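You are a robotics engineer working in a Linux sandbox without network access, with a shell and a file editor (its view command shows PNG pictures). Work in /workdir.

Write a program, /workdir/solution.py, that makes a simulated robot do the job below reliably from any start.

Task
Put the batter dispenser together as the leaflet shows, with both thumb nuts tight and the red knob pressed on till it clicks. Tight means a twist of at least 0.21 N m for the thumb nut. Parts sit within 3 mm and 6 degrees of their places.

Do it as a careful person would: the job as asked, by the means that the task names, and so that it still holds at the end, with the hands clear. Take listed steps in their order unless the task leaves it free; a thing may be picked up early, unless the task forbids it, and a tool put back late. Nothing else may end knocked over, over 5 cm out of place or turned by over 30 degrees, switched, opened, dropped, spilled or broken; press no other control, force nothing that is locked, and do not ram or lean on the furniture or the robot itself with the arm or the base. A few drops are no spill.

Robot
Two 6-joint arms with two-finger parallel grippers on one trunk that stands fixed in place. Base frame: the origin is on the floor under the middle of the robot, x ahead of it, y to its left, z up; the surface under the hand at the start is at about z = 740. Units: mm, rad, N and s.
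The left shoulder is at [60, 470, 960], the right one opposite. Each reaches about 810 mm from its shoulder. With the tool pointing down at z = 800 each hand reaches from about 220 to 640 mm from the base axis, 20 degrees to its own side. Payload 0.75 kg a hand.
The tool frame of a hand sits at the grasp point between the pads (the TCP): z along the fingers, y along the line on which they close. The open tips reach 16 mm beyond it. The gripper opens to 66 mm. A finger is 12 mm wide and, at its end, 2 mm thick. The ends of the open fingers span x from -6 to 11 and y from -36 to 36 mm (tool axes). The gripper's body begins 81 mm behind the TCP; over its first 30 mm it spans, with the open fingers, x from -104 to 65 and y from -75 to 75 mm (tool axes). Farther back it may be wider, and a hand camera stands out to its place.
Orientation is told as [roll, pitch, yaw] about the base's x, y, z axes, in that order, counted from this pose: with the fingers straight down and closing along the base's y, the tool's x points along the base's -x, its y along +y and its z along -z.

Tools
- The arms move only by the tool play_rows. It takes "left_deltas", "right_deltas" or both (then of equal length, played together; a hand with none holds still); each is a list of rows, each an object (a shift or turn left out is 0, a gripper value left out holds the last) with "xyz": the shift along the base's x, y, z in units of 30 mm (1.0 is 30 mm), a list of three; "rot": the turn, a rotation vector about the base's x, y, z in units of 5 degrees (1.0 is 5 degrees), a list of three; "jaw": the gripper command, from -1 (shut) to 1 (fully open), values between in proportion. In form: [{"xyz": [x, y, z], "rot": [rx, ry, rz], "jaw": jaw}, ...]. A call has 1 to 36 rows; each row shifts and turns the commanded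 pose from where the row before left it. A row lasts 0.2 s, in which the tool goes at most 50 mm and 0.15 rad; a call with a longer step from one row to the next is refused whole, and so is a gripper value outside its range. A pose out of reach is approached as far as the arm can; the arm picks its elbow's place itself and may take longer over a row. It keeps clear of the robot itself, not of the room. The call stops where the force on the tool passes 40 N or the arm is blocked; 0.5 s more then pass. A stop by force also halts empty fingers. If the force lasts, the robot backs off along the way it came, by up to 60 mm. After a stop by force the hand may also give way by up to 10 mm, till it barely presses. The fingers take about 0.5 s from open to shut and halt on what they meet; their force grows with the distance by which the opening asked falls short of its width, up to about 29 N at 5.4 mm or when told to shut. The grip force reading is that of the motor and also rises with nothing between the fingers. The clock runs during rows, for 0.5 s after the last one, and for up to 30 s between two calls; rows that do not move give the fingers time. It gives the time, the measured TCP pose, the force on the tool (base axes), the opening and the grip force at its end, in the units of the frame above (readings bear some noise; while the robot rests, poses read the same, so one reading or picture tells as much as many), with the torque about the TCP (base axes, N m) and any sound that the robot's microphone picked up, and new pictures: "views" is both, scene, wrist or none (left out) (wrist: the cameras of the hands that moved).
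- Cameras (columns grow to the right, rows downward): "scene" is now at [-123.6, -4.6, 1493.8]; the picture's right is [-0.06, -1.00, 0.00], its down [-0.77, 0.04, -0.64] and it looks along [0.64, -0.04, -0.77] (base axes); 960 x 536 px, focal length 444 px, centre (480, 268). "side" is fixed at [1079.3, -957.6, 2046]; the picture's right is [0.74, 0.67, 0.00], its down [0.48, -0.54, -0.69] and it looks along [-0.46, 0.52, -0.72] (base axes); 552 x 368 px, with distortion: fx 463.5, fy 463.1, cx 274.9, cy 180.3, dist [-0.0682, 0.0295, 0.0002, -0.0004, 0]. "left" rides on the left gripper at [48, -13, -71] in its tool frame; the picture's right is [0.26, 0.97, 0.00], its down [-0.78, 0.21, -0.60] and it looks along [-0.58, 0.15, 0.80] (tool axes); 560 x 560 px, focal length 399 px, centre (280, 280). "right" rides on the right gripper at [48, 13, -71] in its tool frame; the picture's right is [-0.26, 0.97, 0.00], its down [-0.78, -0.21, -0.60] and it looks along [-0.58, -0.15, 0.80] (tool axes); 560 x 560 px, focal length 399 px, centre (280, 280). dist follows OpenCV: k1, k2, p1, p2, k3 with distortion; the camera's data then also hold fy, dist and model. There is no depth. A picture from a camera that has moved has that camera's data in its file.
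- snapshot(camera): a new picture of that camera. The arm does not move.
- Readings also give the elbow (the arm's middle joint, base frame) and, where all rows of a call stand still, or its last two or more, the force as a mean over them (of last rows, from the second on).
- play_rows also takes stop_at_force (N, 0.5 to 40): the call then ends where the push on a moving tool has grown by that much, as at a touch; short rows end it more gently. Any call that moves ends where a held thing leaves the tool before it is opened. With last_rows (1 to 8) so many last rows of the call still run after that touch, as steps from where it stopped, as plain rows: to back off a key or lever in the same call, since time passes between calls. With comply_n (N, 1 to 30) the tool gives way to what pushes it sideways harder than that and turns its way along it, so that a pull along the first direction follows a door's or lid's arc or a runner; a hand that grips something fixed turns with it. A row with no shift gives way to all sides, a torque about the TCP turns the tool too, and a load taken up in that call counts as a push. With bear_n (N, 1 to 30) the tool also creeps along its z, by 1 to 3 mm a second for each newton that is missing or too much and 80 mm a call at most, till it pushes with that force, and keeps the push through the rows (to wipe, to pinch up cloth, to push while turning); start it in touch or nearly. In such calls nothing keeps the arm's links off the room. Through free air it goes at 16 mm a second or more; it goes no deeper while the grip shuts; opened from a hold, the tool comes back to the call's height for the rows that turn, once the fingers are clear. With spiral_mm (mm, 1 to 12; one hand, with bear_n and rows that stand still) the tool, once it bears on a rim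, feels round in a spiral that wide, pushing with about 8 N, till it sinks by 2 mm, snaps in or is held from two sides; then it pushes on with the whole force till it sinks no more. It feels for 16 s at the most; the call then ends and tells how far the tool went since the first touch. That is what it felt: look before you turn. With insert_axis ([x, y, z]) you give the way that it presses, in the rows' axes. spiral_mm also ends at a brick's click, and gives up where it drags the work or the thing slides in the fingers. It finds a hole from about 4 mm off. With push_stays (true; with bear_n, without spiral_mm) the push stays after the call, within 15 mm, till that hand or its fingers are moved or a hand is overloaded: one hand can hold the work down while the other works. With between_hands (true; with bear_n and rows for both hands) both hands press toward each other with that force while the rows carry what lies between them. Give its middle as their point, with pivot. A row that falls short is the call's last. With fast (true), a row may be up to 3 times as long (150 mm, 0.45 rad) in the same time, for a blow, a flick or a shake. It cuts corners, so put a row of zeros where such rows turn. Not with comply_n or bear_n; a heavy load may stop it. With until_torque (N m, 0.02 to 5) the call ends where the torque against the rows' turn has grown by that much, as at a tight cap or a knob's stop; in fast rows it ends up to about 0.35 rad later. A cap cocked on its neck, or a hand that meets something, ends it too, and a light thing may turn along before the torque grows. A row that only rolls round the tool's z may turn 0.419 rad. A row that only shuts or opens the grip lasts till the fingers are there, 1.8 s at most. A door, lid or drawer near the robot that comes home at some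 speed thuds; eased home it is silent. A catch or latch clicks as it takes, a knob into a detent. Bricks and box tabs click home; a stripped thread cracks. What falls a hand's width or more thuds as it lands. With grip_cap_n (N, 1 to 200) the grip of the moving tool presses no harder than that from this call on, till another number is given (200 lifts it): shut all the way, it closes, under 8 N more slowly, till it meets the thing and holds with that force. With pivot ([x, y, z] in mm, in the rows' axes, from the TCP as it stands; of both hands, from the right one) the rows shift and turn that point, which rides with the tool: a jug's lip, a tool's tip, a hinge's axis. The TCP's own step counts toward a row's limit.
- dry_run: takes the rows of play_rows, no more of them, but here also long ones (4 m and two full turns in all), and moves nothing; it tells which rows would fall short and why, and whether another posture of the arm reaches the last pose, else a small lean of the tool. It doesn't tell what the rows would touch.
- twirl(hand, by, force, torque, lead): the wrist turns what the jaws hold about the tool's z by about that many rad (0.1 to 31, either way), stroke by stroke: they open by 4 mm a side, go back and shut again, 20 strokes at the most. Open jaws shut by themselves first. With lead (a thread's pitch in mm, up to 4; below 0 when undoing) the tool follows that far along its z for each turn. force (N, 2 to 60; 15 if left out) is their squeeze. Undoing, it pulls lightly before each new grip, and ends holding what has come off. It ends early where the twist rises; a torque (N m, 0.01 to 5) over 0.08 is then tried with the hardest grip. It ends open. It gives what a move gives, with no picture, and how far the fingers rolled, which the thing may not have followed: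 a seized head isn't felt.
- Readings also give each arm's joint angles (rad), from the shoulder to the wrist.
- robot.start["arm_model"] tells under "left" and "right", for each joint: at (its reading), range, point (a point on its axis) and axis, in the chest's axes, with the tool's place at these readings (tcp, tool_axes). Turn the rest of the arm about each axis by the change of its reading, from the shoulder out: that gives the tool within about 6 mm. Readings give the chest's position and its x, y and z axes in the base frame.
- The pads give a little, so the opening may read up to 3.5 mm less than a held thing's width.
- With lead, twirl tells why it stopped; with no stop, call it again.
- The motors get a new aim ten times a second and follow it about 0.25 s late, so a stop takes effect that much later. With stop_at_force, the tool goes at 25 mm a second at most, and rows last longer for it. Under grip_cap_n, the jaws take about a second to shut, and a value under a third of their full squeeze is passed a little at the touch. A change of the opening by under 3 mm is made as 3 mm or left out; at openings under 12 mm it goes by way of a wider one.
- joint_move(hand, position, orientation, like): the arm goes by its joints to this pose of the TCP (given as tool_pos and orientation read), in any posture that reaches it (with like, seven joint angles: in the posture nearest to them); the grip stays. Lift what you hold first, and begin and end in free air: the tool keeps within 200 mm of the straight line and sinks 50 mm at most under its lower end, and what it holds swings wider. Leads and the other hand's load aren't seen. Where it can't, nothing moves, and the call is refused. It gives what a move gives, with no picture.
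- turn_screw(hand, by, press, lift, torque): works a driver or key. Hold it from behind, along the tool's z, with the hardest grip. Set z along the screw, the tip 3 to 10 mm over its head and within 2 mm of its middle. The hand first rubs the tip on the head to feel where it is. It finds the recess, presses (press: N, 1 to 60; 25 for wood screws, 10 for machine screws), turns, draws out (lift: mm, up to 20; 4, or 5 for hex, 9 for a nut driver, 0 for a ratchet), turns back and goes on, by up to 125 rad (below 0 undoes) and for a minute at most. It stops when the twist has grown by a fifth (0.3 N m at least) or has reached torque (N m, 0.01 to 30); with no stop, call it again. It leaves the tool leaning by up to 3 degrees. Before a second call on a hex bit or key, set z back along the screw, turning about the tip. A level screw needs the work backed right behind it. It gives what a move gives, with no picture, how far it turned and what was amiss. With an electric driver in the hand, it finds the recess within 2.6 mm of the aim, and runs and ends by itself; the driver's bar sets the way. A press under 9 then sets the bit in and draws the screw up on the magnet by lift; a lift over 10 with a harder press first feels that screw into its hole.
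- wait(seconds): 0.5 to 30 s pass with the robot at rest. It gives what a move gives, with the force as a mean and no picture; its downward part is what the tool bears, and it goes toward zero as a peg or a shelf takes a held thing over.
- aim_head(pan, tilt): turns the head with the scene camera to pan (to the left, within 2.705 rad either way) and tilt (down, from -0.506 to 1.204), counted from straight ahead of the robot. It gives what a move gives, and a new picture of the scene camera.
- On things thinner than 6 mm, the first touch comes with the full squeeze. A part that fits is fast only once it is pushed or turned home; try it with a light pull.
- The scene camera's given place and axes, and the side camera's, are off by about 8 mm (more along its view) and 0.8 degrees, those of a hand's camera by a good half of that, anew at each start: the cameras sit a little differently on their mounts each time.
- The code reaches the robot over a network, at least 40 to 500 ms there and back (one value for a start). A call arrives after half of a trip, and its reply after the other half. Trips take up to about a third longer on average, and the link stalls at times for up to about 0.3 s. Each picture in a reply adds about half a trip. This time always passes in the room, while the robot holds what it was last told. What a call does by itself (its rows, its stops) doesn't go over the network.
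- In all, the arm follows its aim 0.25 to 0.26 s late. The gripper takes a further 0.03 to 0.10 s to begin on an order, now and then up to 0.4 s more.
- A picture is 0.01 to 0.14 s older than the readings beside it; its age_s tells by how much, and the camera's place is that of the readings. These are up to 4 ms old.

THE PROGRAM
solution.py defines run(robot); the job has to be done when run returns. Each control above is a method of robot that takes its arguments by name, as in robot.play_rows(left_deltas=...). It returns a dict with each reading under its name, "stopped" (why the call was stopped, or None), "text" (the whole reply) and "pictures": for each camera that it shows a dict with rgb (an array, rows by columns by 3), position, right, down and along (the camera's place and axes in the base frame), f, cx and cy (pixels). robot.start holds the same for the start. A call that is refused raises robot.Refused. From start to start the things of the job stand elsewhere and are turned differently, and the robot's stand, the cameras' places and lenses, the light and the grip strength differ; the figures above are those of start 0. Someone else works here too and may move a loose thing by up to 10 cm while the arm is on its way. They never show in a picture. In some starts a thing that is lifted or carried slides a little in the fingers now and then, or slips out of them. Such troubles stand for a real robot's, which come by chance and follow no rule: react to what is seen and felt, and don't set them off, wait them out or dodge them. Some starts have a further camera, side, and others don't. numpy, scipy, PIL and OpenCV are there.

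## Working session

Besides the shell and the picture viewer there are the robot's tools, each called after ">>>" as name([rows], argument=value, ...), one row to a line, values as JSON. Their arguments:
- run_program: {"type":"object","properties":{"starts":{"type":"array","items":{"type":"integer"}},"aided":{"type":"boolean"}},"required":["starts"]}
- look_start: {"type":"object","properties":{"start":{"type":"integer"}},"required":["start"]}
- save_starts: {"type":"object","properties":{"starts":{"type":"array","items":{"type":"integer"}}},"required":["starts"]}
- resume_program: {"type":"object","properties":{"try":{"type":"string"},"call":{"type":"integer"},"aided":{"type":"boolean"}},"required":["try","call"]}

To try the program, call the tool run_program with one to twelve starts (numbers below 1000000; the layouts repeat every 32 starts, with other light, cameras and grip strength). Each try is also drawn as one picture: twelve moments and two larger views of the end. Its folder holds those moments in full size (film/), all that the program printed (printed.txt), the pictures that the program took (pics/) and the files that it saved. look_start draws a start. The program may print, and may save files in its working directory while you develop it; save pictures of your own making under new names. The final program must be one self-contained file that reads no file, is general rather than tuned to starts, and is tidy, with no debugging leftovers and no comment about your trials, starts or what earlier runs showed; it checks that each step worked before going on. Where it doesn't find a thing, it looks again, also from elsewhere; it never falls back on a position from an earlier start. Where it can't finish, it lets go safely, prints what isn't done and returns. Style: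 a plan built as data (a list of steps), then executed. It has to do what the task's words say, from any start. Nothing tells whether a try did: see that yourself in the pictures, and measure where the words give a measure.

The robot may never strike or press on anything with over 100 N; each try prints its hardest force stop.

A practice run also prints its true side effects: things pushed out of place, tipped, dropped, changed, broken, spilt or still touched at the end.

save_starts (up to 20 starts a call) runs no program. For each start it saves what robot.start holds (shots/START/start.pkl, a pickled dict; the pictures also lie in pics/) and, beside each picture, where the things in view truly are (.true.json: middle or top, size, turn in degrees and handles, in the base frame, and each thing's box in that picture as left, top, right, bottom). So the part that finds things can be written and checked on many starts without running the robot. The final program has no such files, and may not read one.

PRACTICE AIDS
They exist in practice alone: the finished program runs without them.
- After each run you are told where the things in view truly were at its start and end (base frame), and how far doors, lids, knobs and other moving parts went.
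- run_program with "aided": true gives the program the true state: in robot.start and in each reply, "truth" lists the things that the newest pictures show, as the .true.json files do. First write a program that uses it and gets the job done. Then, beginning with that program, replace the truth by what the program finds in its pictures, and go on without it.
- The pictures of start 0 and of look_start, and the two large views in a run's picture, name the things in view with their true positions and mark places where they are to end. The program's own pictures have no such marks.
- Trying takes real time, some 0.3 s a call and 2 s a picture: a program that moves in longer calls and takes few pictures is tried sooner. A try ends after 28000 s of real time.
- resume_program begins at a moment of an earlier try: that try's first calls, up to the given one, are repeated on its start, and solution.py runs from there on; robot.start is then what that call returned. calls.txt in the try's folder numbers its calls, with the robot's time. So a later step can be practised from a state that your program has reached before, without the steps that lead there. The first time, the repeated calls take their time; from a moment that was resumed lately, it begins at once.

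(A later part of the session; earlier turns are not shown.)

```bash
cd /workdir; ls; wc -l src/*.py dev/tail.py; tail -60 dev/tail.py
```

```text
dev
final.py
last.sh
mk.sh
pics
runs
shots
solution.py
src
start0
tmp
   158 src/10_base.py
   135 src/20_shape.py
    75 src/25_parts.py
   149 src/30_view.py
   206 src/32_fit.py
    51 src/35_calib.py
   191 src/40_arm.py
   101 src/50_room.py
   121 src/55_kinds.py
   145 src/60_cell.py
   179 src/65_eyes.py
   154 src/70_skills.py
   368 src/80_build.py
    56 src/90_plan.py
    51 dev/tail.py
  2140 total


import os, pickle, time, traceback, resource
np.set_printoptions(suppress=True,precision=2,linewidth=200)
START=int(os.getcwd().split('start')[-1].split('_')[0])
class Logged:
    def __init__(s,robot):
        s.robot=robot; s.Refused=robot.Refused; s.start=dict(robot.start); s.log=[]; s.count={}; s.keep(s.start,'start',{})
    def keep(s,r,name,kw):
        d={k:v for k,v in {**(s.log[-1] if name=='snapshot' else {}),**r}.items() if k!='pictures'}; d['control']=name; d['kw']=kw
        for c in r.get('pictures') or {}: s.count[c]=s.count.get(c,-1)+1
        d['pictures']={c:{k:(s.count[c] if k=='rgb' else v) for k,v in p.items()} for c,p in (r.get('pictures') or {}).items()}
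        s.log.append(d)
    def __getattr__(s,name):
        def call(**kw):
            r=getattr(s.robot,name)(**kw); s.keep(r,name,kw); return r
        return call
def yaw_of(T):
    return np.degrees(np.arctan2(T[1, 0], T[0, 0]))
def show(T): return np.r_[T[:3,3],yaw_of(T),tilt_of(T)]
_run=run
def run(robot):
    global LOG,NOTES
    LOG=Logged(robot); NOTES=open('notes.txt','w',buffering=1)
    try: globals().get('experiment',_run)(LOG)
    except Exception: print(traceback.format_exc()[-1200:])
    finally:
        pickle.dump(LOG.log,open('log.pkl','wb')); pickle.dump((STATES,{k:vars(s) for k,s in SHAPES.items()}),open('states.pkl','wb'))
        print('calls',len(LOG.log)-1,'cpu',round(time.process_time()),'MB',resource.getrusage(0).ru_maxrss//1024,'heard',CELLS[-1].bench.sounds)
STATES=[]; SHAPES={}; CELLS=[]
_init=Cell.__init__
def _hook(s,robot): _init(s,robot); CELLS.append(s)
Cell.__init__=_hook
def note(*w):
    print(f'[{len(LOG.log)-1}]',*[np.round(x,2) if isinstance(x,(float,np.floating)) else x for x in w],file=NOTES)
    c=CELLS[-1]
    for t in c.things: SHAPES.setdefault(id(t.shape),t.shape)
    STATES.append((len(LOG.log)-1,[(a.error.copy(),a.stand.copy()) for a in c.arms],[(t.name,id(t.shape),t.pose.copy(),t.arm and t.arm.name) for t in c.things if t.pose is not None]))
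def tell(*names,cam='scene'):
    for t in LOG.snapshot(camera=cam).get('truth',[]):
        if any(n in t['name'] for n in names): note('   TRUE',t['name'],t['centre'],t['yaw'],t['tilt'],t['foot_top_z'])

def tip_rod(c,far,angle):
    rod=c.named('rod'); tip=carry(rod.pose,ROD_TIP); way=spin(angle)[:,0]
    Ts=np.array([frame(tip-8*UP-16*way,pointing(h,l))@frame([-4,0,-16]) for h in (angle+90,angle-90) for l in (0,15,30)])
    costs=np.array([c.strain(a,Ts,0,c.clutter(),15,20)+c.strain(a,frame(way*(far+10))@Ts,0,c.clutter(without=[t for t in c.things if t.host]),15,20) for a in c.arms])
    arm,T=c.arms[costs.min(1).argmin()],Ts[costs.min(0).argmin()]; c.park(arm.other); c.travel(arm,raised(T,25),0); arm.slide(T,6); arm.settle(T,1,2)
    arm.slide(frame(way*(far+10))@T,3); arm.slide(raised(arm.tool,30),6); c.park(arm); tell('valve rod')
TIP={44:('put the spring',40,200),54:('put the red ring',22,60),62:('lay the bar',45,300)}
if START in TIP:
    k=[s[0].startswith(TIP[START][0]) for s in PLAN].index(True); PLAN.insert(k,('tip the rod',tip_rod,*TIP[START][1:]))
```

```bash
cd /workdir; cat src/90_plan.py; cat final.py
```

```text
# ---------------------------------------------------------------- the plan

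CUP_SEAT = Seat("cup", (0, 0, 14), [Gate("base", 4, [(0, 0, 18)])], within=1)
POST_SEATS = [Seat("post", (x, 0, 14), [Gate("base", 24, [(x, 0, 38)])]) for x in (SPAN, -SPAN)]
FUNNEL_SEAT = Seat("funnel", (0, 0, 54), [Gate("base", 26, STUDS)])
VALVE_SEAT = Seat("rod", ROD_SEAT, [Gate("base", 105, [(0, 0, 165)])], within=3)
SPRING_SEAT = Seat("spring", (0, 0, 128.3), [Gate("rod", 61.7, [ROD_TIP])], "rod", drop=6)
RING_SEAT = Seat("ring", (0, 0, 128.3), [Gate("rod", 61.7, [ROD_TIP]), Gate("spring", 29.5, [SPRING_TOP])], "rod", drop=6)
BAR_SEAT = Seat("bar", (0, 0, 159), [Gate("rod", 31, [ROD_TIP]), Gate("base", 18, STUDS)])
NUT_SEATS = [Seat("nut", (x, 0, 173), [Gate("base", 4, [(x, 0, 177)])], sinks=6) for x in (SPAN, -SPAN)]
KNOB_SEAT = Seat("knob", (0, 0, 186), [Gate("rod", 4, [ROD_TIP])], "rod", sinks=7)
SEATS = [CUP_SEAT, *POST_SEATS, FUNNEL_SEAT, VALVE_SEAT, SPRING_SEAT, RING_SEAT, BAR_SEAT, *NUT_SEATS, KNOB_SEAT]
TORQUE = 0.25

PLAN = [
    ("find the parts", Builder.take_stock),
    ("move the parts that would be shut in", Builder.make_room, SEATS),
    ("set the cup in the low ring", Builder.mount, CUP_SEAT),
    ("stand the first post in its socket", Builder.mount, POST_SEATS[0]),
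    ("stand the second post in its socket", Builder.mount, POST_SEATS[1]),
    ("hang the funnel on the studs", Builder.mount, FUNNEL_SEAT),
    ("stand the valve rod in the funnel", Builder.mount, VALVE_SEAT),
    ("put the spring on the rod", Builder.mount, SPRING_SEAT),
    ("put the red ring on the rod", Builder.mount, RING_SEAT),
    ("lay the bar over the rod and the studs", Builder.mount, BAR_SEAT),
    ("set the first thumb nut on", Builder.mount, NUT_SEATS[0]),
    ("tighten the first thumb nut", Builder.tighten, NUT_SEATS[0], TORQUE),
    ("set the second thumb nut on", Builder.mount, NUT_SEATS[1]),
    ("tighten the second thumb nut", Builder.tighten, NUT_SEATS[1], TORQUE),
    ("set the red knob on the rod", Builder.mount, KNOB_SEAT),
    ("press the knob till it clicks", Builder.press, KNOB_SEAT),
]


def attempt(builder, label, action, *arguments):
    """Tries a step of the plan until it works; tells whether it did."""
    for count in range(6):
        try:
            if count:
                builder.recover(afresh=count % 2 == 0)
            action(builder, *arguments)
            note("DONE", label)
            return True
        except (Trouble, ValueError) as trouble:
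            print(f"Trying to {label}: {trouble}.")
            note("TROUBLE", trouble)
    return False


def run(robot):
    builder = Builder(robot)
    left = list(dropwhile(lambda step: attempt(builder, *step), PLAN))
    builder.stand_clear()
    print("Not done: " + "; ".join(step[0] for step in left) + "." if left else "The dispenser is put together.")
"""Builds the tidy single file from src/: python3 final.py [out]"""
import ast,glob,re,sys
s='\n\n\n'.join(open(f).read().strip('\n') for f in sorted(glob.glob('/workdir/src/*.py')))+'\n'
s=s.replace('def note(*words):\n    pass\n\n\n','')
s=re.sub(r'^ *note\(.*\)\n','',s,flags=re.M)
s=re.sub(r'\n{4,}','\n\n\n',s)
tree=ast.parse(s)
assert not re.search(r'\bnote\(|debug|\bshow\(|open\(',s)
names=[n.id for n in ast.walk(tree) if isinstance(n,ast.Name) and isinstance(n.ctx,ast.Load)]+[n.attr for n in ast.walk(tree) if isinstance(n,ast.Attribute) and isinstance(n.ctx,ast.Load)]
for f in ast.walk(tree):
    if isinstance(f,ast.FunctionDef):
        st={n.id for n in ast.walk(f) if isinstance(n,ast.Name) and isinstance(n.ctx,ast.Store)}|{a.arg for a in f.args.args}
        ld={n.id for n in ast.walk(f) if isinstance(n,ast.Name) and isinstance(n.ctx,ast.Load)}
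        if st-ld-{'_','self'}: print('unused in',f.name,st-ld-{'_','self'})
        if f.name not in names and not f.name.startswith('__') and f.name!='run': print('never called',f.name)
for n in tree.body:
    for t in getattr(n,'targets',[]):
        for x in ast.walk(t):
            if isinstance(x,ast.Name) and x.id not in names: print('unused global',x.id)
    if isinstance(n,(ast.Import,ast.ImportFrom)):
        for a in n.names:
            if (a.asname or a.name) not in names: print('unused import',a.name)
for a in {n.attr for n in ast.walk(tree) if isinstance(n,ast.Attribute) and isinstance(n.ctx,ast.Store)}-set(names): print('attribute never read',a)
print(s.count('\n'),'lines; longest',max(map(len,s.split('\n'))),'; over 125:',sum(len(l)>125 for l in s.split('\n')))
open(sys.argv[1] if len(sys.argv)>1 else '/workdir/solution.py','w').write(s)
```

```bash
cd /workdir; cat src/80_build.py
```

```text
# ---------------------------------------------------------------- putting parts together

SNUG = 0.14  # N m; a nut that runs freely takes less


class Gate(NamedTuple):
    """Where a part that is lowered onto its seat first meets its `host`: at the host's `marks`, `height` above the seat."""
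    host: str
    height: float
    marks: list


class Seat(NamedTuple):
    """A part's place in the base's frame, the gates on its way down, and the `host` that then bears it.

    It is aimed to `within` mm, let go `drop` above its place, and may then sink by `sinks`.
    """
    part: str
    at: tuple
    gates: list
    host: str = "base"
    drop: float = 0.0
    within: float = 0.7
    sinks: float = 0.0

    @property
    def home(self):
        return next(gate for gate in self.gates if gate.host == self.host)


class Builder(Hands):
    """Does the steps of the plan."""

    def line_up(self, thing, arm, gate, scale=1.0):
        """Looks at a part and a gate with both hands and fits the two to each other; tells whether the part was seen."""
        base, host = self.named("base"), self.named(gate.host)
        marks, views = carry(host.pose, gate.marks), [arm.look()]
        for mark in sorted(marks, key=lambda mark: norm(mark - arm.other.tool[:3, 3])):
            near = mark + 8 * unit(views[0].eye - mark)
            eyes = [views[0].eye] if views[0].sees(near[None], self.scenery(), 20)[0] else []
            for _ in range(2 - len(eyes) if len(marks) == 1 else 1):
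                views += self.watch(arm.other, mark, eyes) or self.watch(arm.other, mark + 15 * UP, eyes)
                eyes.append(views[-1].eye)
        self.agree(views, marks.mean(0))
        self.refit(base, views, (1, 4, 11), 0.42)
        if base.missed:
            self.doubted = True
            raise Trouble("the base is not where it was")
        if host is not base:
            self.refit(host, views, (1, 4), 0.42)
        if not self.refit(thing, views, (scale, 4, 10)):
            return False
        guesses = [host.guess(), thing.guess()]
        polish(guesses, views, self.screens(thing, host), marks, reaches=(4, 3, 2, 2))
        self.put(host, guesses[0].pose)
        self.put(thing, guesses[1].pose)
        note("  lined", guesses[0].moved, guesses[1].moved)
        return True

    def find_base(self):
        """Finds the base anew if it has been missed, and sees that the rod stands upright while no bar holds it."""
        base, rod = self.named("base"), self.named("rod")
        if self.doubted and not self.refit(base, self.look_round(base.centre, 230), (2, 6, 14), 0.5):
            self.put(base, self.search_base(base))
        if self.doubted and rod.host:
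            self.put(rod, base.pose @ frame(ROD_SEAT))
            if any(thing.name == "bar" for thing in self.things):
                self.refit(rod, self.look_round(carry(rod.pose, ROD_TIP) - 40 * UP, 170), (2, 6, 14, 22), enough=1)
            if tilt_of(rod.pose) > 6:
                self.straighten(rod, base.pose @ frame(ROD_SEAT))
        self.doubted = False
        return base

    def straighten(self, rod, upright):
        """Takes a rod that leans in the funnel by its top, and swings it upright."""
        clutter = self.clutter(without=[thing for thing in self.things if rod in (thing, thing.host)])
        costs = np.array([self.carry_costs(rod, arm, rod.pose, upright[None], 5, clutter)[0] for arm in self.arms])
        arm, grip = self.arms[costs.min(1).argmin()], rod.kind.grips[costs.min(0).argmin()]
        note("straighten", arm.name, costs.min(), tilt_of(rod.pose))
        if costs.min() == np.inf:
            raise Trouble("the rod leans where no hand can take it")
        if self.held(arm):
            self.put_aside(self.held(arm))
        self.park(arm.other)
        self.travel(arm, rod.pose @ grip @ frame([0, 0, -45]), rod.kind.opening)
        self.refit(rod, [arm.look()], (1, 3))
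        self.close_on(rod, arm, grip)
        swing = [nudge(rod.pose, share * gap(raised(upright, 1), rod.pose)) for share in np.linspace(0.2, 1, 5)]
        arm.follow(arm.joints(np.array(swing) @ grip), 4, pressing=True)
        arm.grip(rod.kind.opening)
        self.put(rod, upright)
        self.withdraw(arm)

    def search_base(self, base):
        """The pose of a base that has been moved, sought from above all that may stand on it."""
        things, fixtures, bare = self.things, self.fixtures, Thing("base")
        top = max(carry(thing.pose, thing.shape.skin)[:, 2].max() for thing in things if thing is base or thing.host)
        self.things = [thing for thing in things if thing is not base and not thing.host]
        self.fixtures = np.vstack([fixtures, grid(*[np.arange(-180, 181, 15)] * 2, [0]) + [*base.centre[:2], top]])
        try:
            if not self.seek(bare, base.centre, 130, 300):
                raise Trouble("the base is nowhere to be seen")
        finally:
            self.things, self.fixtures = things, fixtures
        return max(bare.pose @ base.kind.turns, key=lambda pose: pose[:, 0] @ base.pose[:, 0])

    def target(self, seat, gate, turned):
        """Where the part is to end: on the base's seat, or wherever the loose thing that it goes over stands."""
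        T = self.named("base").pose @ frame(seat.at) @ turned
        if gate.host != "base":
            T[:2, 3] = carry(self.named(gate.host).pose, gate.marks[0])[:2]
        return T

    def approach(self, seat):
        """The pose in which a part is let go, and how high above that it is brought in."""
        return self.named("base").pose @ frame(seat.at + seat.drop * UP), seat.gates[0].height + 16 - seat.drop

    def choose(self, seat, taken=()):
        """The loose part for a seat: of two like ones, that which lies farther along the base's x axis."""
        loose = [thing for thing in self.things if thing.name == seat.part and not thing.host and thing not in taken]
        for thing in loose:
            self.locate(thing)
        return max(loose, key=lambda thing: (thing.arm is not None, thing.centre @ self.named("base").pose[:3, 0]))

    def make_room(self, seats):
        """Moves each part that could not be fetched once the assembly has grown."""
        base, built, taken = self.named("base"), [], []
        base.pose = max(base.pose @ base.kind.turns, key=lambda pose: pose[:2, 0] @ [0.6, 0.8])
        for seat in seats:
            thing, (end, rise) = self.choose(seat, taken), self.approach(seat)
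            if thing.arm:
                self.put_aside(thing)
            now, then = (self.best_carry(thing, thing.pose, end, rise, self.clutter(without=taken + [thing], more=more))[0]
                         for more in ([], built))
            note("room", thing.name, now, then)
            if thing.shape.radius < 40 and then > max(now + 3, 7) or then > now + 20:
                self.relay(thing, end, rise, built, then)
            built.append((thing.shape, base.pose @ frame(seat.at)))
            taken.append(thing)

    def scrub(self, thing, pose):
        """Rubs the held part round in a small spiral, and to and fro, while pressing it toward `pose`."""
        twist = min(3, 60 / norm(thing.shape.skin[:, :2], axis=1).max())
        path = [nudge(pose, np.r_[spin(angle) @ [min(0.5 + angle / 350, 2), 0, 0], 0, 0, twist * np.sin(angle / 25)])
                for angle in range(0, 900, 30)]
        arm = thing.arm
        arm.play(arm.reachable(arm.joints(np.array(path + [pose]) @ inverse(thing.pose))), pressing=True)

    def pass_gate(self, thing, seat, gate, turned):
        """Aims the held part at a gate and lowers it through, trying again a little aside where it catches."""
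        arm, rod = thing.arm, self.named("rod")

        def entry(height):
            return frame(offset + (gate.height + height) * UP) @ self.target(seat, gate, turned)

        def sinks(depth, needed):
            arm.slide(entry(-depth) @ inverse(thing.pose), 1.5, pressing=True)
            note("peck", gap(thing.world, entry(0)), arm.reading("force"))
            if gap(entry(0), thing.world)[2] < needed:
                self.scrub(thing, entry(1 - depth))
                note("scrub", gap(thing.world, entry(0)), arm.reading("force"))
            return gap(entry(0), thing.world)[2] >= needed

        for attempt in range(8):
            offset = spin(137.5 * attempt) @ [0.65 * max(attempt - 1, 0) ** 0.5, 0, 0]
            for _ in range(3):
                before = entry(0) @ inverse(thing.pose)
                self.feel(thing)
                if not self.line_up(thing, arm, gate):
                    raise Trouble(f"the {thing.name} is not to be seen in the hand")
                if gate.host == "rod" and gate.height > 6 and (rod.missed or tilt_of(rod.pose) > 6):
                    raise Trouble("the rod leans")
                change = norm(gap(entry(0) @ inverse(thing.pose), before))
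                if change > 15:
                    raise Trouble(f"the {thing.name} has shifted")
                self.make_way(arm, entry(-5) @ inverse(thing.pose))
                arm.slide(entry(7) @ inverse(thing.pose), 8)
                if change < 4:
                    break
            arm.slide(entry(3) @ inverse(thing.pose), 8)
            arm.settle(entry(3) @ inverse(thing.pose), seat.within, 3)
            note("hover", gap(thing.world, entry(0)))
            if sinks(5, 1.5) and (gate.height < 6 or sinks(11, 6)):
                return
            arm.slide(raised(arm.tool, 7), 4)
        raise Trouble(f"the {thing.name} does not go in")

    def sits(self, thing, arm, seat, turned, above, aside=4):
        """Looks whether a part is on its seat, or at most `above` over it and `aside` beside it."""
        seen = self.line_up(thing, arm, seat.home, 1.7)
        off = gap(thing.world, self.target(seat, seat.home, turned))
        note("sits", thing.name, seen, off)
        return seen and norm(off[:2]) < aside and -seat.sinks - 4 < off[2] < above and tilt_of(turned @ inverse(thing.world)) < 14

    def lower(self, thing, seat, turned):
        """Takes the held part down through its gates; it is lifted out again if it does not get to its seat."""
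        arm, first = thing.arm, seat.gates[0]
        try:
            for gate in seat.gates:
                self.pass_gate(thing, seat, gate, turned)
            for attempt in range(3):
                end = raised(self.target(seat, seat.gates[-1], turned), seat.drop or -2)
                self.make_way(arm, end @ inverse(thing.pose))
                arm.slide(end @ inverse(thing.pose), 2.5, pressing=True)
                if gap(thing.world, end)[2] > 6 and attempt != 1:
                    self.scrub(thing, raised(end, gap(thing.world, end)[2] - 4))
                    continue
                self.feel(thing)
                if self.sits(thing, arm, seat, turned, 3 * seat.drop + 4, 6):
                    return
            raise Trouble(f"the {thing.name} did not reach its seat")
        except Trouble:
            self.doubted = True
            if thing.arm:
                height = gap(thing.world, self.target(seat, first, turned))[2]
                self.park(arm.other)
                arm.slide(raised(arm.tool, max(first.height + 14 - height, 5)), 5)
            raise

    def mount(self, seat):
        """Takes a loose part to its seat, and makes sure that it stays there."""
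        base = self.find_base()
        thing, (end, rise), first = self.choose(seat), self.approach(seat), seat.gates[0]
        turned, arm = inverse(end) @ self.fetch(thing, end, rise), thing.arm
        self.travel(arm, raised(self.target(seat, first, turned), first.height + 12) @ inverse(thing.pose))
        self.lower(thing, seat, turned)
        self.let_go(thing)
        thing.pose = self.target(seat, seat.home, np.eye(4))
        if not any(self.sits(thing, arm, seat, np.eye(4), 3) for _ in range(2)):
            self.doubted = True
            raise Trouble(f"the {thing.name} did not stay in its seat")
        thing.host = self.named(seat.host)
        if thing.host is base and thing.name not in ("rod", "nut"):
            base.shape = base.shape.plus(thing.shape, seat.at)
            self.things.remove(thing)

    def mounted(self, seat):
        """The part on a seat, which is put there first if it is missing."""
        place = carry(self.find_base().pose, seat.at)
        for thing in self.things:
            if thing.name == seat.part and thing.host and norm(thing.pose[:3, 3] - place) < 50:
                return thing
        self.mount(seat)
        return self.mounted(seat)

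    def stroke(self, nut):
        """The arm and the row of tool poses, in the nut's frame, that give the nut the best turn."""
        clutter, best = self.clutter(without=[nut]), (-np.inf, None, None)
        leans, headings = np.arange(0, 51, 10), np.arange(360, -180, -15)
        grips = holds([12], headings, leans).reshape(len(headings), len(leans), 4, 4).swapaxes(0, 1)
        for arm in self.arms:
            for row, costs in zip(grips, self.strain(arm, nut.pose @ grips, 44, clutter, 10, 30)):
                for start, count in product(range(24), range(4, 12)):
                    merit = min(count, 9) / 2 - costs[start:start + count].max()
                    best = max(best, (merit, arm, row[start:start + count]), key=lambda choice: choice[0])
        if best[1] is None:
            raise Trouble("no hand can turn the nut")
        return best[1:]

    def nut_height(self, nut):
        """How far a nut still is from lying on the bar."""
        return inverse(nut.host.pose)[2] @ nut.pose[:, 3] - NUT_TIGHT

    def twist(self, nut, arm, grips, torque, step):
        """Grips a nut, turns it along the grips and lets go; gives the turns made, and whether the torque ended them."""
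        arm.slide(nut.pose @ grips[0], 8)
        arm.settle(nut.pose @ grips[0], 1.2, 2)
        width, start = arm.grip(0), arm.tool
        if abs(width - nut.kind.width) > 3.5:
            arm.grip(44)
            self.withdraw(arm)
            self.doubted = True
            if width < 10 and not self.refit(nut, self.look_round(nut.centre, 130), good=0.45):
                nut.lose()
            raise Trouble("the fingers missed the nut")
        lead = min((len(grips) - 1) / 24, self.nut_height(nut))
        arm.follow(arm.joints(raised(nut.pose, -lead) @ grips[1:]), step, pressing=True, until_torque=torque)
        turns, stopped = -gap(arm.tool, start)[5] / 360, self.bench.reply["stopped"] or ""
        note("turn", width, turns * 360, torque, arm.reading("wrist_torque"), stopped[:60])
        nut.pose = raised(nut.pose, -min(turns, self.nut_height(nut)))
        arm.grip(44)
        arm.follow(arm.joints(nut.pose @ grips[:max(1, int(24 * turns))][::-1]))
        return turns, "torque" in stopped or "left the tool" in stopped

    def wind(self, nut, arm, grips, torque):
        """Runs a nut down for a few turns, and pulls it up whenever it resists; tells whether it is tight.

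        It is tight once it withstands the torque twice, or once the fingers' hardest grip keeps slipping on it.
        """
        turned = stiff = withstood = 0
        while turned < 3.4 or stiff:
            turns, stopped = self.twist(nut, arm, grips, SNUG, 30)
            turned, stiff = turned + max(turns, 0.1), stiff + 1 if stopped else 0
            withstood = withstood + self.twist(nut, arm, grips[:3], torque, 8)[1] if stopped else 0
            if withstood == 2 or stiff == 4:
                return True
        return False

    def tighten(self, seat, torque):
        """Screws a nut down until it lies on the bar and withstands the torque."""
        nut, base = self.mounted(seat), self.named("base")
        for _ in range(4):
            nut.pose = base.pose @ frame([*seat.at[:2], np.clip(NUT_TIGHT + self.nut_height(nut), NUT_TIGHT, seat.at[2])])
            arm, grips = self.stroke(nut)
            note("stroke", arm.name, len(grips), np.degrees(np.arccos(-grips[0, 2, 2])))
            self.park(arm.other)
            self.travel(arm, nut.pose @ grips[0] @ frame([0, 0, -30]), 44)
            self.refit(nut, [arm.look()], (1, 2), 0.45, 0.6)
            tight = self.wind(nut, arm, grips, torque)
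            self.withdraw(arm)
            if not self.sits(nut, arm, seat, np.eye(4), 3):
                self.doubted = True
                raise Trouble("the nut is not to be seen on its stud")
            if tight and self.nut_height(nut) < 1.6:
                return
        raise Trouble("the nut does not come tight")

    def press(self, seat):
        """Presses the knob with the shut fingertips, ever harder, until it clicks."""
        knob, rod = self.mounted(seat), self.named("rod")
        tips = np.array([frame(carry(rod.pose, KNOB_TOP), pointing(heading, lean)) @ frame([-4 - min(0.3 * lean, 3), 0, -16])
                         for heading in ROUND for lean in (0, 10, 20, 30, 40)])
        costs = np.array([self.strain(arm, tips, 0, self.clutter(without=[knob]), 15, 20) for arm in self.arms])
        if costs.min() == np.inf:
            raise Trouble("no hand can press the knob")
        arm, T = self.arms[costs.min(1).argmin()], tips[costs.min(0).argmin()]
        note("press", arm.name, costs.min(), np.degrees(np.arccos(-T[2, 2])))
        self.park(arm.other)
        self.travel(arm, raised(T, 18), 0)
        arm.slide(raised(T, 5), 5)
        arm.settle(raised(T, 5), 1)
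        aim, unloaded = T, arm.reading("force")[2]
        while not self.clicked() and arm.reading("force")[2] - unloaded < 36 and gap(T, arm.tool)[2] < 12 and gap(T, aim)[2] < 90:
            drift = gap(T, arm.tool) * [1, 1, 0, 1, 1, 1]
            aim = raised(nudge(aim, 0.8 * drift), -4)
            note("pressing", gap(arm.tool, T), gap(aim, T), arm.reading("force"))
            if not arm.play(arm.line(nudge(aim, np.r_[0, 0, 2, 0, 0, 0]), aim), pressing=True):
                break
        arm.play(arm.line(arm.place(arm.aim), raised(T, 18)), pressing=True)
        if not self.clicked():
            arm.grip(66)
            if not self.sits(knob, arm, seat, np.eye(4), 3):
                knob.lose()
            raise Trouble("the knob did not click")

    def clicked(self):
        return any(word in sound for sound in self.bench.sounds for word in ("snap", "click"))

    def recover(self, afresh):
        """Gets the hands clear after trouble; to start `afresh`, what they hold is set down."""
        for arm in self.arms:
            if not self.held(arm) and norm(gap(arm.tool, arm.rest)[:3]) > 30:
                self.withdraw(arm)
                self.park(arm)
        for thing in [thing for thing in self.things if thing.arm]:
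            self.feel(thing)
            if afresh:
                self.put_aside(thing)

    def stand_clear(self):
        """Sets down what the hands hold, and parks them."""
        for arm in 2 * self.arms:
            with suppress(Trouble, ValueError):
                if self.held(arm):
                    self.put_aside(self.held(arm))
            self.park(arm)
```

```bash
cd /workdir; cat src/70_skills.py src/65_eyes.py
```

```text
# ---------------------------------------------------------------- picking up and moving parts

class Hands(Eyes):
    """Gets a part into a hand, in a grip in which it can be put in its place."""

    def carry_costs(self, thing, arm, start, ends, rise, clutter):
        """The strain of taking the thing from `start` to each of the `ends` (rows) in each grip (columns)."""
        kind, costs = thing.kind, np.full((len(ends), len(thing.kind.grips)), np.inf)
        take = self.strain(arm, start @ kind.grips, kind.opening, clutter, 30) + kind.costs
        usable = np.isfinite(take)
        if usable.any():
            put = self.strain(arm, ends[:, None] @ kind.grips[usable], kind.opening - 4, clutter, rise)
            costs[:, usable] = take[usable] + put
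        return costs

    def best_carry(self, thing, start, end, rise, clutter):
        """The strain, arm and grip of the easiest direct carry."""
        choices = []
        for arm in self.arms:
            costs = self.carry_costs(thing, arm, start, end @ thing.kind.turns, rise, clutter).min(0)
            choices.append((costs.min(), arm, thing.kind.grips[costs.argmin()]))
        return min(choices, key=lambda choice: choice[0])

    def free_spots(self, thing, rest, clutter):
        """Poses in which the thing could be left in this way of resting, the handiest first."""
        spots = grid(np.arange(262, 570, 22), np.arange(-300, 260, 22))
        spots, points = np.c_[spots, ground(spots)], carry(rest, thing.shape.corners)
        foot = points[points[:, 2] < 10, None] + 7 * spin(ROUND[::3])[:, :, 0]
        level = np.ptp(ground(spots[:, None] + foot.reshape(-1, 3)), axis=1) == 0
        tall = cKDTree(clutter.tree.data[clutter.tree.data[:, 2] > TABLE + 8.5, :2])
        room = tall.query((spots[:, None] + points)[..., :2])[0].min(1)
        far = sum(norm(spots - arm.root[:3, 3] - arm.links.shoulder, axis=1) ** 2 for arm in self.arms) ** 0.5
        chosen = [RACK] if thing.name == "bar" and abs(rest[1, 0]) > 0.99 else []
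        for i in np.argsort(far - 4 * np.minimum(room, 40)):
            if level[i] and room[i] > 14 and all(norm(spots[i] - np.array(other)) > 50 for other in chosen):
                chosen.append(spots[i])
        return frame(np.reshape(chosen, (-1, 3))) @ rest

    def relay(self, thing, end, rise, later=(), limit=np.inf):
        """Moves the thing to where its carry to `end` strains less than `limit`; tells whether there is such a place.

        The shapes `later` are those that will be in the way by then.
        """
        now, then = self.clutter(without=[thing]), self.clutter(without=[thing], more=later)
        for rests in thing.kind.stable:
            best, spots = (np.inf,), zip_longest(*(self.free_spots(thing, rest, then) for rest in rests))
            for count, spot in enumerate(spot for row in spots for spot in row if spot is not None):
                if count >= 40 or count >= 5 and best[0] < 4 + count / 2:
                    break
                cost, arm, grip = self.best_carry(thing, thing.pose, spot, 30, now)
                onward = self.best_carry(thing, spot, end, rise, then)[0] if cost < best[0] else np.inf
                if onward < limit and cost + onward < best[0]:
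                    best = (cost + onward, arm, grip, spot)
            if best[0] < np.inf:
                note("relay", thing.name, best[0], best[1].name, show(best[3]), count)
                self.pick(thing, *best[1:3])
                self.put_aside(thing, best[3:])
                return True
        return False

    def close_on(self, thing, arm, grip):
        """Brings the open fingers round a thing and shuts them; gives the tool's pose from before they shut."""
        T = thing.pose @ grip
        for back, within in [(20, 1.5), (0, 1.2)]:
            if not arm.slide(T @ frame([0, 0, -back]), 8):
                raise Trouble(f"the hand met something near the {thing.name}")
            arm.settle(T @ frame([0, 0, -back]), within, 2)
        before = arm.tool
        width = arm.grip(0, thing.kind.force)
        note("gripped", thing.name, width, gap(before, T))
        if abs(width - thing.kind.width + 0.5) > 3:
            arm.grip(thing.kind.opening)
            self.withdraw(arm)
            if not thing.host:
                thing.lose()
            raise Trouble(f"the fingers missed the {thing.name}")
        return before

    def pick(self, thing, arm, grip):
        self.park(arm.other)
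        self.travel(arm, thing.pose @ grip @ frame([0, 0, -45]), thing.kind.opening)
        self.confirm(thing, arm.look())
        T = self.close_on(thing, arm, grip)
        rises, others = np.arange(20, 130, 5), self.clutter(without=[thing]).tree
        free = others.query(carry(thing.pose, thing.shape.corners) + rises[:, None, None] * UP)[0].min(1) > 6
        lifted = thing.centre[2] + rises[free.argmax()] + 10
        thing.pose, thing.arm, thing.grip, thing.views = inverse(T) @ thing.pose, arm, grip, []
        thing.pose = thing.guess().first
        for _ in range(3):
            T = raised(T, lifted - thing.centre[2])
            arm.slide(T, 6)
            self.feel(thing)
            self.refit(thing, [arm.look()], enough=0.55)
            if thing.centre[2] > lifted - 5:
                break

    def feel(self, thing):
        """Makes sure that the thing is still between the fingers; a post may have slid till they hold its stud."""
        if thing.arm.opening < 1.5:
            thing.lose()
            raise Trouble(f"the {thing.name} slipped from the fingers")
        held_at = carry(inverse(thing.pose), PAD)[2]
        if thing.name == "post" and thing.arm.opening < 8 and held_at < STUD_FOOT:
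            thing.pose = thing.pose @ frame([0, 0, held_at - STUD_FOOT - 12])
            self.refit(thing, [thing.arm.look()], (4, 10))

    def best_end(self, thing, end, rise):
        """Of the poses that look like `end`, the one that the held thing is most easily brought to, if any."""
        ends, clutter = end @ thing.kind.turns, self.clutter()
        costs = self.strain(thing.arm, ends @ inverse(thing.pose), thing.kind.opening - 4, clutter, rise, 25)
        return ends[costs.argmin()] if costs.min() < np.inf else None

    def put_aside(self, thing, wish=()):
        """Sets the held thing down on the table: as it is wished, or else on any free spot."""
        arm, clutter = thing.arm, self.clutter()
        spots = chain(wish, (spot for rest in np.vstack(thing.kind.stable) for spot in self.free_spots(thing, rest, clutter)[:12]))
        end = next((end for spot in spots if (end := self.best_end(thing, spot, 20)) is not None), None)
        if end is None:
            raise Trouble(f"there is no room to set the {thing.name} down")
        self.travel(arm, raised(end, 25) @ inverse(thing.pose))
        self.feel(thing)
        self.refit(thing, [arm.look()], enough=0.55)
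        T = end @ inverse(thing.pose)
        arm.slide(raised(T, 6), 8)
        arm.settle(raised(T, 6), 1, 2)
        arm.slide(raised(T, -2), 1.5, pressing=True)
        self.let_go(thing)
        self.inspect(thing)
        self.locate(thing)

    def let_go(self, thing):
        arm = thing.arm
        thing.pose, thing.arm = thing.world, None
        arm.grip(thing.kind.opening - 4)
        self.withdraw(arm)

    def fetch(self, thing, end, rise):
        """Gets the thing in hand, by way of the table where need be; gives the pose to bring it to."""
        for _ in range(4):
            if thing.arm is None:
                self.locate(thing)
                cost, arm, grip = self.best_carry(thing, thing.pose, end, rise, self.clutter(without=[thing]))
                note("carry", thing.name, arm.name, cost, grip[:3, 3], np.degrees(np.arccos(-grip[2, 2])))
                if cost > 12 and self.relay(thing, end, rise, limit=cost / 2):
                    continue
                if cost == np.inf:
                    raise Trouble(f"the {thing.name} cannot be reached")
                self.pick(thing, arm, grip)
            chosen = self.best_end(thing, end, rise - 8)
            if chosen is not None:
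                return chosen
            self.put_aside(thing)
        raise Trouble(f"no grip on the {thing.name} will do")

# ---------------------------------------------------------------- finding things

# Poses of the left tool (x, y, z, heading, lean, roll), mirrored for the right, that between
# them show the whole table and work every joint through its range.
SURVEY = [(300, 300, 965, -10, 0, 0), (240, 300, 965, -75, -30, 0), (240, 360, 965, 60, -15, 60), (300, 120, 965, 105, -30, 0),
          (240, 120, 965, 0, 40, 0), (240, 0, 965, 30, 40, 0), (300, 60, 965, -20, 10, 0), (300, 0, 965, -75, -10, 0),
          (400, 140, 965, -50, 15, 0), (540, 240, 965, -90, -15, 0), (480, 120, 965, 60, -15, 0), (540, 240, 1000, 60, -15, 0),
          (540, 360, 965, -120, 40, 0), (540, 420, 965, -120, -15, 30), (300, 360, 965, -60, 40, 0)]
AREAS = grid([310, 510], [-270, -90, 90, 270], [TABLE])


class Eyes(Cell):
    """Finds out where things are."""

    def tour(self):
        """Views of the whole table from well above it, with each hand in turn."""
        views = []
        for arm in self.arms:
            self.park(arm.other)
            side = np.sign(arm.links.shoulder[1])
            for x, y, z, heading, lean, roll in SURVEY:
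                T = frame([x, side * y, z], pointing(side * heading, lean) @ spin(side * roll))
                with suppress(Trouble):
                    self.travel(arm, T, 66, alone=True)
                    views.append(arm.look())
        return views

    def survey(self, views):
        """Calibrates the arms by the views, and finds the workplace, whose frame is used from then on."""
        calibrate(views, self.arms)
        pose = sweep(WORKPLACE, np.eye(4), grid(np.arange(-100, 160, 6), np.arange(-200, 220, 6), [0]), views)
        workplace = fit(Guess(WORKPLACE, pose, [5, 5, 3, 0.5, 0.5, 1]), views)
        note("workplace", workplace.pose[:3, 3], workplace.score)
        if workplace.score < 0.5:
            raise Trouble("the workplace is not to be seen")
        for arm in self.arms:
            arm.stand = inverse(workplace.pose) @ arm.stand
        for view in views:
            view.locate()
        leaflet = sweep(LEAFLET, LEAFLET_POSE, grid([0], np.arange(-140, 120, 2), [0]), views)
        self.fixtures, self.backdrop = fixture_points(leaflet[1, 3] - 214), [(LEAFLET, leaflet)]
        note("leaflet", leaflet[1, 3])

    def table_spots(self, fallen):
        """Where a loose thing's middle may be: on the table, a board or the rack, and after a fall on the base."""
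        spots = grid(np.arange(228, 670, 4), np.arange(-376, 344, 4))
        spots = spots[(spots[:, 0] < 590) | (spots[:, 1] < self.backdrop[0][1][1, 3] - 210)]
        rack = spots[(abs(spots - RACK[:2]) < [34, 44]).all(1)]
        spots = np.vstack([np.c_[spots, ground(spots)], np.insert(rack, 2, RACK[2], 1)])
        for base in (thing for thing in self.things if thing.name == "base" and thing.pose is not None):
            on_base = (abs(carry(inverse(base.pose), spots)[:, :2]) < [94, 54]).all(1)
            spots[on_base, 2] = TABLE + 14
            spots = spots[~on_base | fallen]
        for shape, pose in self.scenery():
            spots = spots[cKDTree(carry(pose, shape.skin)).query(spots + 11 * UP, distance_upper_bound=9)[0] > 9]
        return spots

    def overlaps(self, guess):
        """Whether a guess is where a known thing is."""
        points = carry(guess.pose, guess.shape.corners)
        return any((cKDTree(carry(pose, shape.skin)).query(points)[0] < 4.5).mean() > 0.4 for shape, pose in self.scenery())

    def candidates(self, kind, views, spots, fallen):
        """Fitted guesses, each with its views, at the few spots where a kind of part seems to lie."""
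        shape, rests, others = kind.shape, kind.fallen if fallen else kind.usual, self.screens()
        spots = spots[(spots[:, :2] % (8 if shape.radius > 90 else 4) == 0).all(1)]
        if len(spots) == 0 or not views:
            return
        scores, ways = scan(shape, rests, spots, views, others, 2 + shape.radius / 50), rests[:, 2, 2].round(2)
        for way in np.unique(ways):
            best = scores[ways == way].max(0)
            for _ in range(6):
                spot = best.argmax()
                if best[spot] < max(0.35, 0.68 * scores.max()):
                    break
                best[norm(spots - spots[spot], axis=1) < 20] = 0
                rest = rests[ways == way][scores[ways == way, spot].argmax()]
                guess = loose_guess(shape, frame(spots[spot]) @ rest, 2.5, 3.5, 1.8)
                near = best_views(views, guess, others, 5)
                yield fit(guess, near, others), near
                note("   maybe", [n for n in KINDS if KINDS[n] is kind][0], scores[ways == way, spot].max(), guess.score, guess.seen, show(guess.pose @ guess.pivot))

    def find(self, things, views, spots, fallen=False):
        """Seeks the things at the spots, and gives a pose to each that the views show."""
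        found = [pair for kind in dict.fromkeys(t.kind for t in things) for pair in self.candidates(kind, views, spots, fallen)]
        for guess, near in sorted(found, key=lambda pair: -pair[0].score - 0.03 * pair[0].pose[2, 2]):
            thing = next((thing for thing in things if thing.pose is None and thing.kind.shape is guess.shape), None)
            if thing and guess.score > 0.5 and not self.overlaps(guess) and (thing.name != "spring" or ribbed(guess, near)):
                thing.pose, thing.views, thing.score = guess.pose, near, guess.score
                note("found", thing.name, guess.score, show(guess.pose @ guess.pivot))

    def look_round(self, centre, nearest):
        """Views of a place from three sides, by whichever hands are empty."""
        views = []
        for arm in sorted(self.arms, key=lambda arm: norm(arm.rest[:3, 3] - centre)):
            if not self.held(arm) and len(views) < 3:
                self.park(arm.other)
                for _ in range(3 - len(views)):
                    views += self.watch(arm, centre, [view.eye for view in views], nearest)
        return views

    def seek(self, thing, centre, radius, nearest):
        """Looks at a place anew; tells whether the thing lies within `radius` of it."""
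        views, thing.pose = self.look_round(centre, nearest), None
        spots = self.table_spots(True)
        self.find([thing], views, spots[norm((spots - centre)[:, :2], axis=1) < radius], True)
        note("sought", thing.name, centre, len(views), thing.pose is not None)
        return thing.pose is not None

    def inspect(self, thing):
        """Tells whether a thing is also to be seen from close by where it seems to be."""
        thing.last_seen = thing.centre
        return self.seek(thing, thing.centre, 20, 120 + 1.2 * thing.kind.shape.radius)

    def locate(self, thing):
        """Seeks a lost thing, first where it was last seen and then ever farther from there."""
        if thing.pose is None:
            start = [] if thing.last_seen is None else [np.r_[thing.last_seen[:2], TABLE]]
            areas = start + sorted(AREAS, key=lambda area: sum(norm(area - place) for place in start))
            if not any(self.seek(thing, area, 150, 240) and self.inspect(thing) for area in areas):
                raise Trouble(f"the {thing.name} is nowhere to be seen")

    def take_stock(self):
        """Finds the workplace and every part on it."""
        self.things, views = [], self.tour()
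        self.survey(views)
        for names in KIT:
            self.things += [Thing(name) for name in names]
            self.find(self.things[-len(names):], views, self.table_spots(False))
        for thing in self.things:
            if thing.pose is not None and thing.score < 0.72 and thing.shape.radius < 40:
                self.inspect(thing)
        for thing in self.things:
            self.locate(thing)

    def refit(self, thing, views, scales=(1, 4, 10), good=0.35, enough=0.85):
        """Fits a thing to the views, searching ever wider while the fit is not good `enough`; tells whether it was seen."""
        best = None
        for scale in scales:
            guess = fit(thing.guess(scale), views, self.screens(thing))
            if best is None or guess.merit > best.merit + 0.05 * best.seen + 3:
                best = guess
            if best.score > enough - 0.05 * scale:
                break
        if best.score > good:
            self.put(thing, best.pose)
        note("refit", thing.name, best.spread[0], best.moved, best.score, best.seen)
        thing.missed = best.score <= good and best.seen > 40
        return best.score > good

    def agree(self, views, near):
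        """Puts the base where the first view shows it `near` a point, and shifts the other views till they do the same.

        This takes out the few mm by which the two arms' reckonings differ.
        """
        base, shifts = self.named("base"), {}
        for view in views:
            guess = Guess(base.shape, base.pose, [3, 3, 3, 0.3, 0.3, 0.6], carry(inverse(base.pose), near))
            guess.detail = np.clip(160 / (len(Sight(view, guess, 400, self.screens(base)).points) + 1), 1, 6)
            if fit(guess, [view], self.screens(base)).merit > 12:
                shifts[view] = guess.moved[:3]
            note("   agree", view.arm.name, guess.moved[:3], guess.score, guess.seen)
        own = shifts.pop(views[0], np.zeros(3))
        self.put(base, frame(own) @ base.pose)
        for view in views[1:] if shifts else []:
            view.move(np.r_[own - shifts.get(view, np.mean(list(shifts.values()), 0)), 0, 0, 0])

    def confirm(self, thing, view):
        """Makes sure from a new view that a loose thing is still where it was, and betters its pose."""
        before = thing.pose
        if not self.refit(thing, [view], (1, 3), 0.45):
            thing.lose()
            raise Trouble(f"the {thing.name} is no longer where it was")
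        alone, thing.pose = thing.guess(), before
        both = fit(thing.guess(), thing.views[-3:] + [view], self.screens(thing))
        agrees = judge(both, [view], self.screens(thing)) > judge(alone, [view], self.screens(thing)) - 0.15
        thing.pose, thing.views = (both.pose, thing.views + [view]) if agrees else (alone.pose, [view])
```

```bash
cd /workdir; python3 final.py; awk 'length>125 {print FILENAME":"FNR": "length}' solution.py; sed -n 1,160p solution.py; df -h /workdir | tail -1
```

```text
2072 lines; longest 137 ; over 125: 13
solution.py:307: 137
solution.py:426: 131
solution.py:638: 129
solution.py:720: 129
solution.py:1057: 131
solution.py:1110: 127
solution.py:1150: 126
solution.py:1344: 127
solution.py:1346: 127
solution.py:1421: 128
solution.py:1625: 131
solution.py:1849: 130
solution.py:1986: 130
"""Puts the batter dispenser together with two soft, uncalibrated arms.

The program first calibrates both arms from their hand cameras' pictures. It
then finds every part by fitting a model of its edges to those pictures, and
works through PLAN. Lengths are mm; a pose is a 4 x 4 matrix.
"""
from contextlib import suppress
from copy import copy
from functools import cached_property
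from itertools import chain, dropwhile, product, zip_longest
from typing import NamedTuple

import cv2
import numpy as np
from scipy import ndimage
from scipy.spatial import ConvexHull, cKDTree
from scipy.spatial.transform import Rotation

HANDS = ("left", "right")
TABLE = 740.0
DOWN = np.diag([-1.0, 1.0, -1.0])
UP = np.array([0.0, 0.0, 1.0])
norm = np.linalg.norm


class Trouble(Exception):
    """A step did not go as it should."""


# ---------------------------------------------------------------- geometry

def frame(p=(0, 0, 0), R=None):
    """Pose(s) from position(s) and rotation(s)."""
    p = np.asarray(p, float)
    R = np.eye(3) if R is None else R
    T = np.zeros(np.broadcast_shapes(p.shape[:-1], R.shape[:-2]) + (4, 4))
    T[..., :3, :3], T[..., :3, 3], T[..., 3, 3] = R, p, 1
    return T


def inverse(T):
    R = np.swapaxes(T[..., :3, :3], -1, -2)
    return frame(-(R @ T[..., :3, 3:])[..., 0], R)


def carry(T, points):
    """The points, given in the frame(s) T, in T's parent frame."""
    points = np.asarray(points, float)
    if points.ndim == 1:
        return T[..., :3, :3] @ points + T[..., :3, 3]
    return points @ np.swapaxes(T[..., :3, :3], -1, -2) + T[..., None, :3, 3]


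def about(axis, angle):
    """Rotation(s) by angle (rad) about the axis 0, 1 or 2."""
    c, s = np.cos(angle), np.sin(angle)
    R = np.zeros(np.shape(angle) + (3, 3))
    i, j = (axis + 1) % 3, (axis + 2) % 3
    R[..., axis, axis] = 1
    R[..., i, i], R[..., i, j], R[..., j, i], R[..., j, j] = c, -s, s, c
    return R


def spin(degrees):
    return about(2, np.radians(degrees))


def turn(degrees):
    """Rotation from a rotation vector in degrees."""
    return cv2.Rodrigues(np.radians(np.asarray(degrees, float)))[0]


def turn_of(R):
    return np.degrees(Rotation.from_matrix(R).as_rotvec())


def unit(v):
    return v / (norm(v, axis=-1, keepdims=True) + 1e-12)


def nudge(T, x):
    """T shifted by x[:3] and turned by x[3:] about its own origin, in the parent's axes."""
    return frame(T[:3, 3] + x[:3], turn(x[3:]) @ T[:3, :3])


def gap(A, B):
    """The nudge that takes B to A."""
    return np.r_[A[:3, 3] - B[:3, 3], turn_of(A[:3, :3] @ B[:3, :3].T)]


def raised(T, dz):
    return frame([0, 0, dz]) @ T


def pointing(heading, lean=0.0):
    """Tool axes with the fingers down, their tips leaning by `lean` toward `heading`."""
    return spin(heading) @ about(1, -np.radians(lean)) @ DOWN


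def tilt_of(T):
    return np.degrees(np.arccos(np.clip(T[2, 2], -1, 1)))


def grid(*axes):
    """Every combination of the given values, one to a row."""
    return np.stack(np.meshgrid(*axes, indexing="ij"), -1).reshape(-1, len(axes)).astype(float)


class Links:
    """An arm's kinematics as the motors read them, with the elbow up."""

    LOW = np.array([-2.0, -1.2, 0.5, -1.7, 0.3, -2.8])
    HIGH = np.array([2.0, 1.17, 2.7, 1.7, 2.1, 2.8])

    def __init__(self, start, hand):
        model = start["arm_model"][hand]
        shoulder, elbow, wrist = np.array(model["point"])[[1, 3, 5]]
        self.shoulder = shoulder + start["chest position"]
        self.upper, self.fore = norm(elbow - shoulder), norm(wrist - elbow)
        self.hand = norm(model["tcp"] - wrist)
        out = unit((wrist - shoulder)[:2]) @ (elbow - shoulder)[:2]
        self.bend = np.arctan2(out, (elbow - shoulder)[2]) - model["at"][1]
        self.key, self.signs = hand + "_joint angles", np.where([1, 0, 0, 1, 0, 1], np.sign(model["axis"][0][2]), 1)

    def read(self, reply):
        return self.signs * np.delete(reply[self.key], 2)

    def chain(self, q):
        """Tool pose, elbow, wrist and the forearm's axes."""
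        plane = about(2, q[..., 0])
        elbow = self.shoulder + self.upper * (plane @ about(1, q[..., 1] + self.bend))[..., 2]
        fore = plane @ about(1, q[..., 1] + q[..., 2])
        wrist = elbow + self.fore * fore[..., 2]
        R = fore @ about(2, q[..., 3]) @ about(1, q[..., 4]) @ about(2, q[..., 5])
        return frame(wrist + self.hand * R[..., 2], R), elbow, wrist, fore

    def pose(self, q):
        return self.chain(np.asarray(q, float))[0]

    def joints(self, T):
        """Joint angles for the pose(s); NaN where out of reach."""
        w = T[..., :3, 3] - self.hand * T[..., :3, 2] - self.shoulder
        out, high = np.hypot(w[..., 0], w[..., 1]), w[..., 2]
        a, b = self.upper, self.fore
        with np.errstate(invalid="ignore"):
            fold = np.arccos((out ** 2 + high ** 2 - a * a - b * b) / (2 * a * b))
        q1 = np.arctan2(w[..., 1], w[..., 0])
        q2 = np.arctan2(out, high) - np.arctan2(b * np.sin(fold), a + b * np.cos(fold)) - self.bend
        q3 = fold + self.bend
        M = np.swapaxes(about(2, q1) @ about(1, q2 + q3), -1, -2) @ T[..., :3, :3]
        return np.stack([q1, q2, q3, np.arctan2(M[..., 1, 2], M[..., 0, 2]),
                         np.arccos(np.clip(M[..., 2, 2], -1, 1)),
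                         np.arctan2(M[..., 2, 1], -M[..., 2, 0])], -1)

    def room(self, q):
        """How far (rad) the joints are inside their limits; negative where they are not."""
        return np.nan_to_num(np.minimum(q - self.LOW, self.HIGH - q).min(-1), nan=-1)


# ---------------------------------------------------------------- shapes
/dev/vda        252G  6.8G   75G   9% /
```

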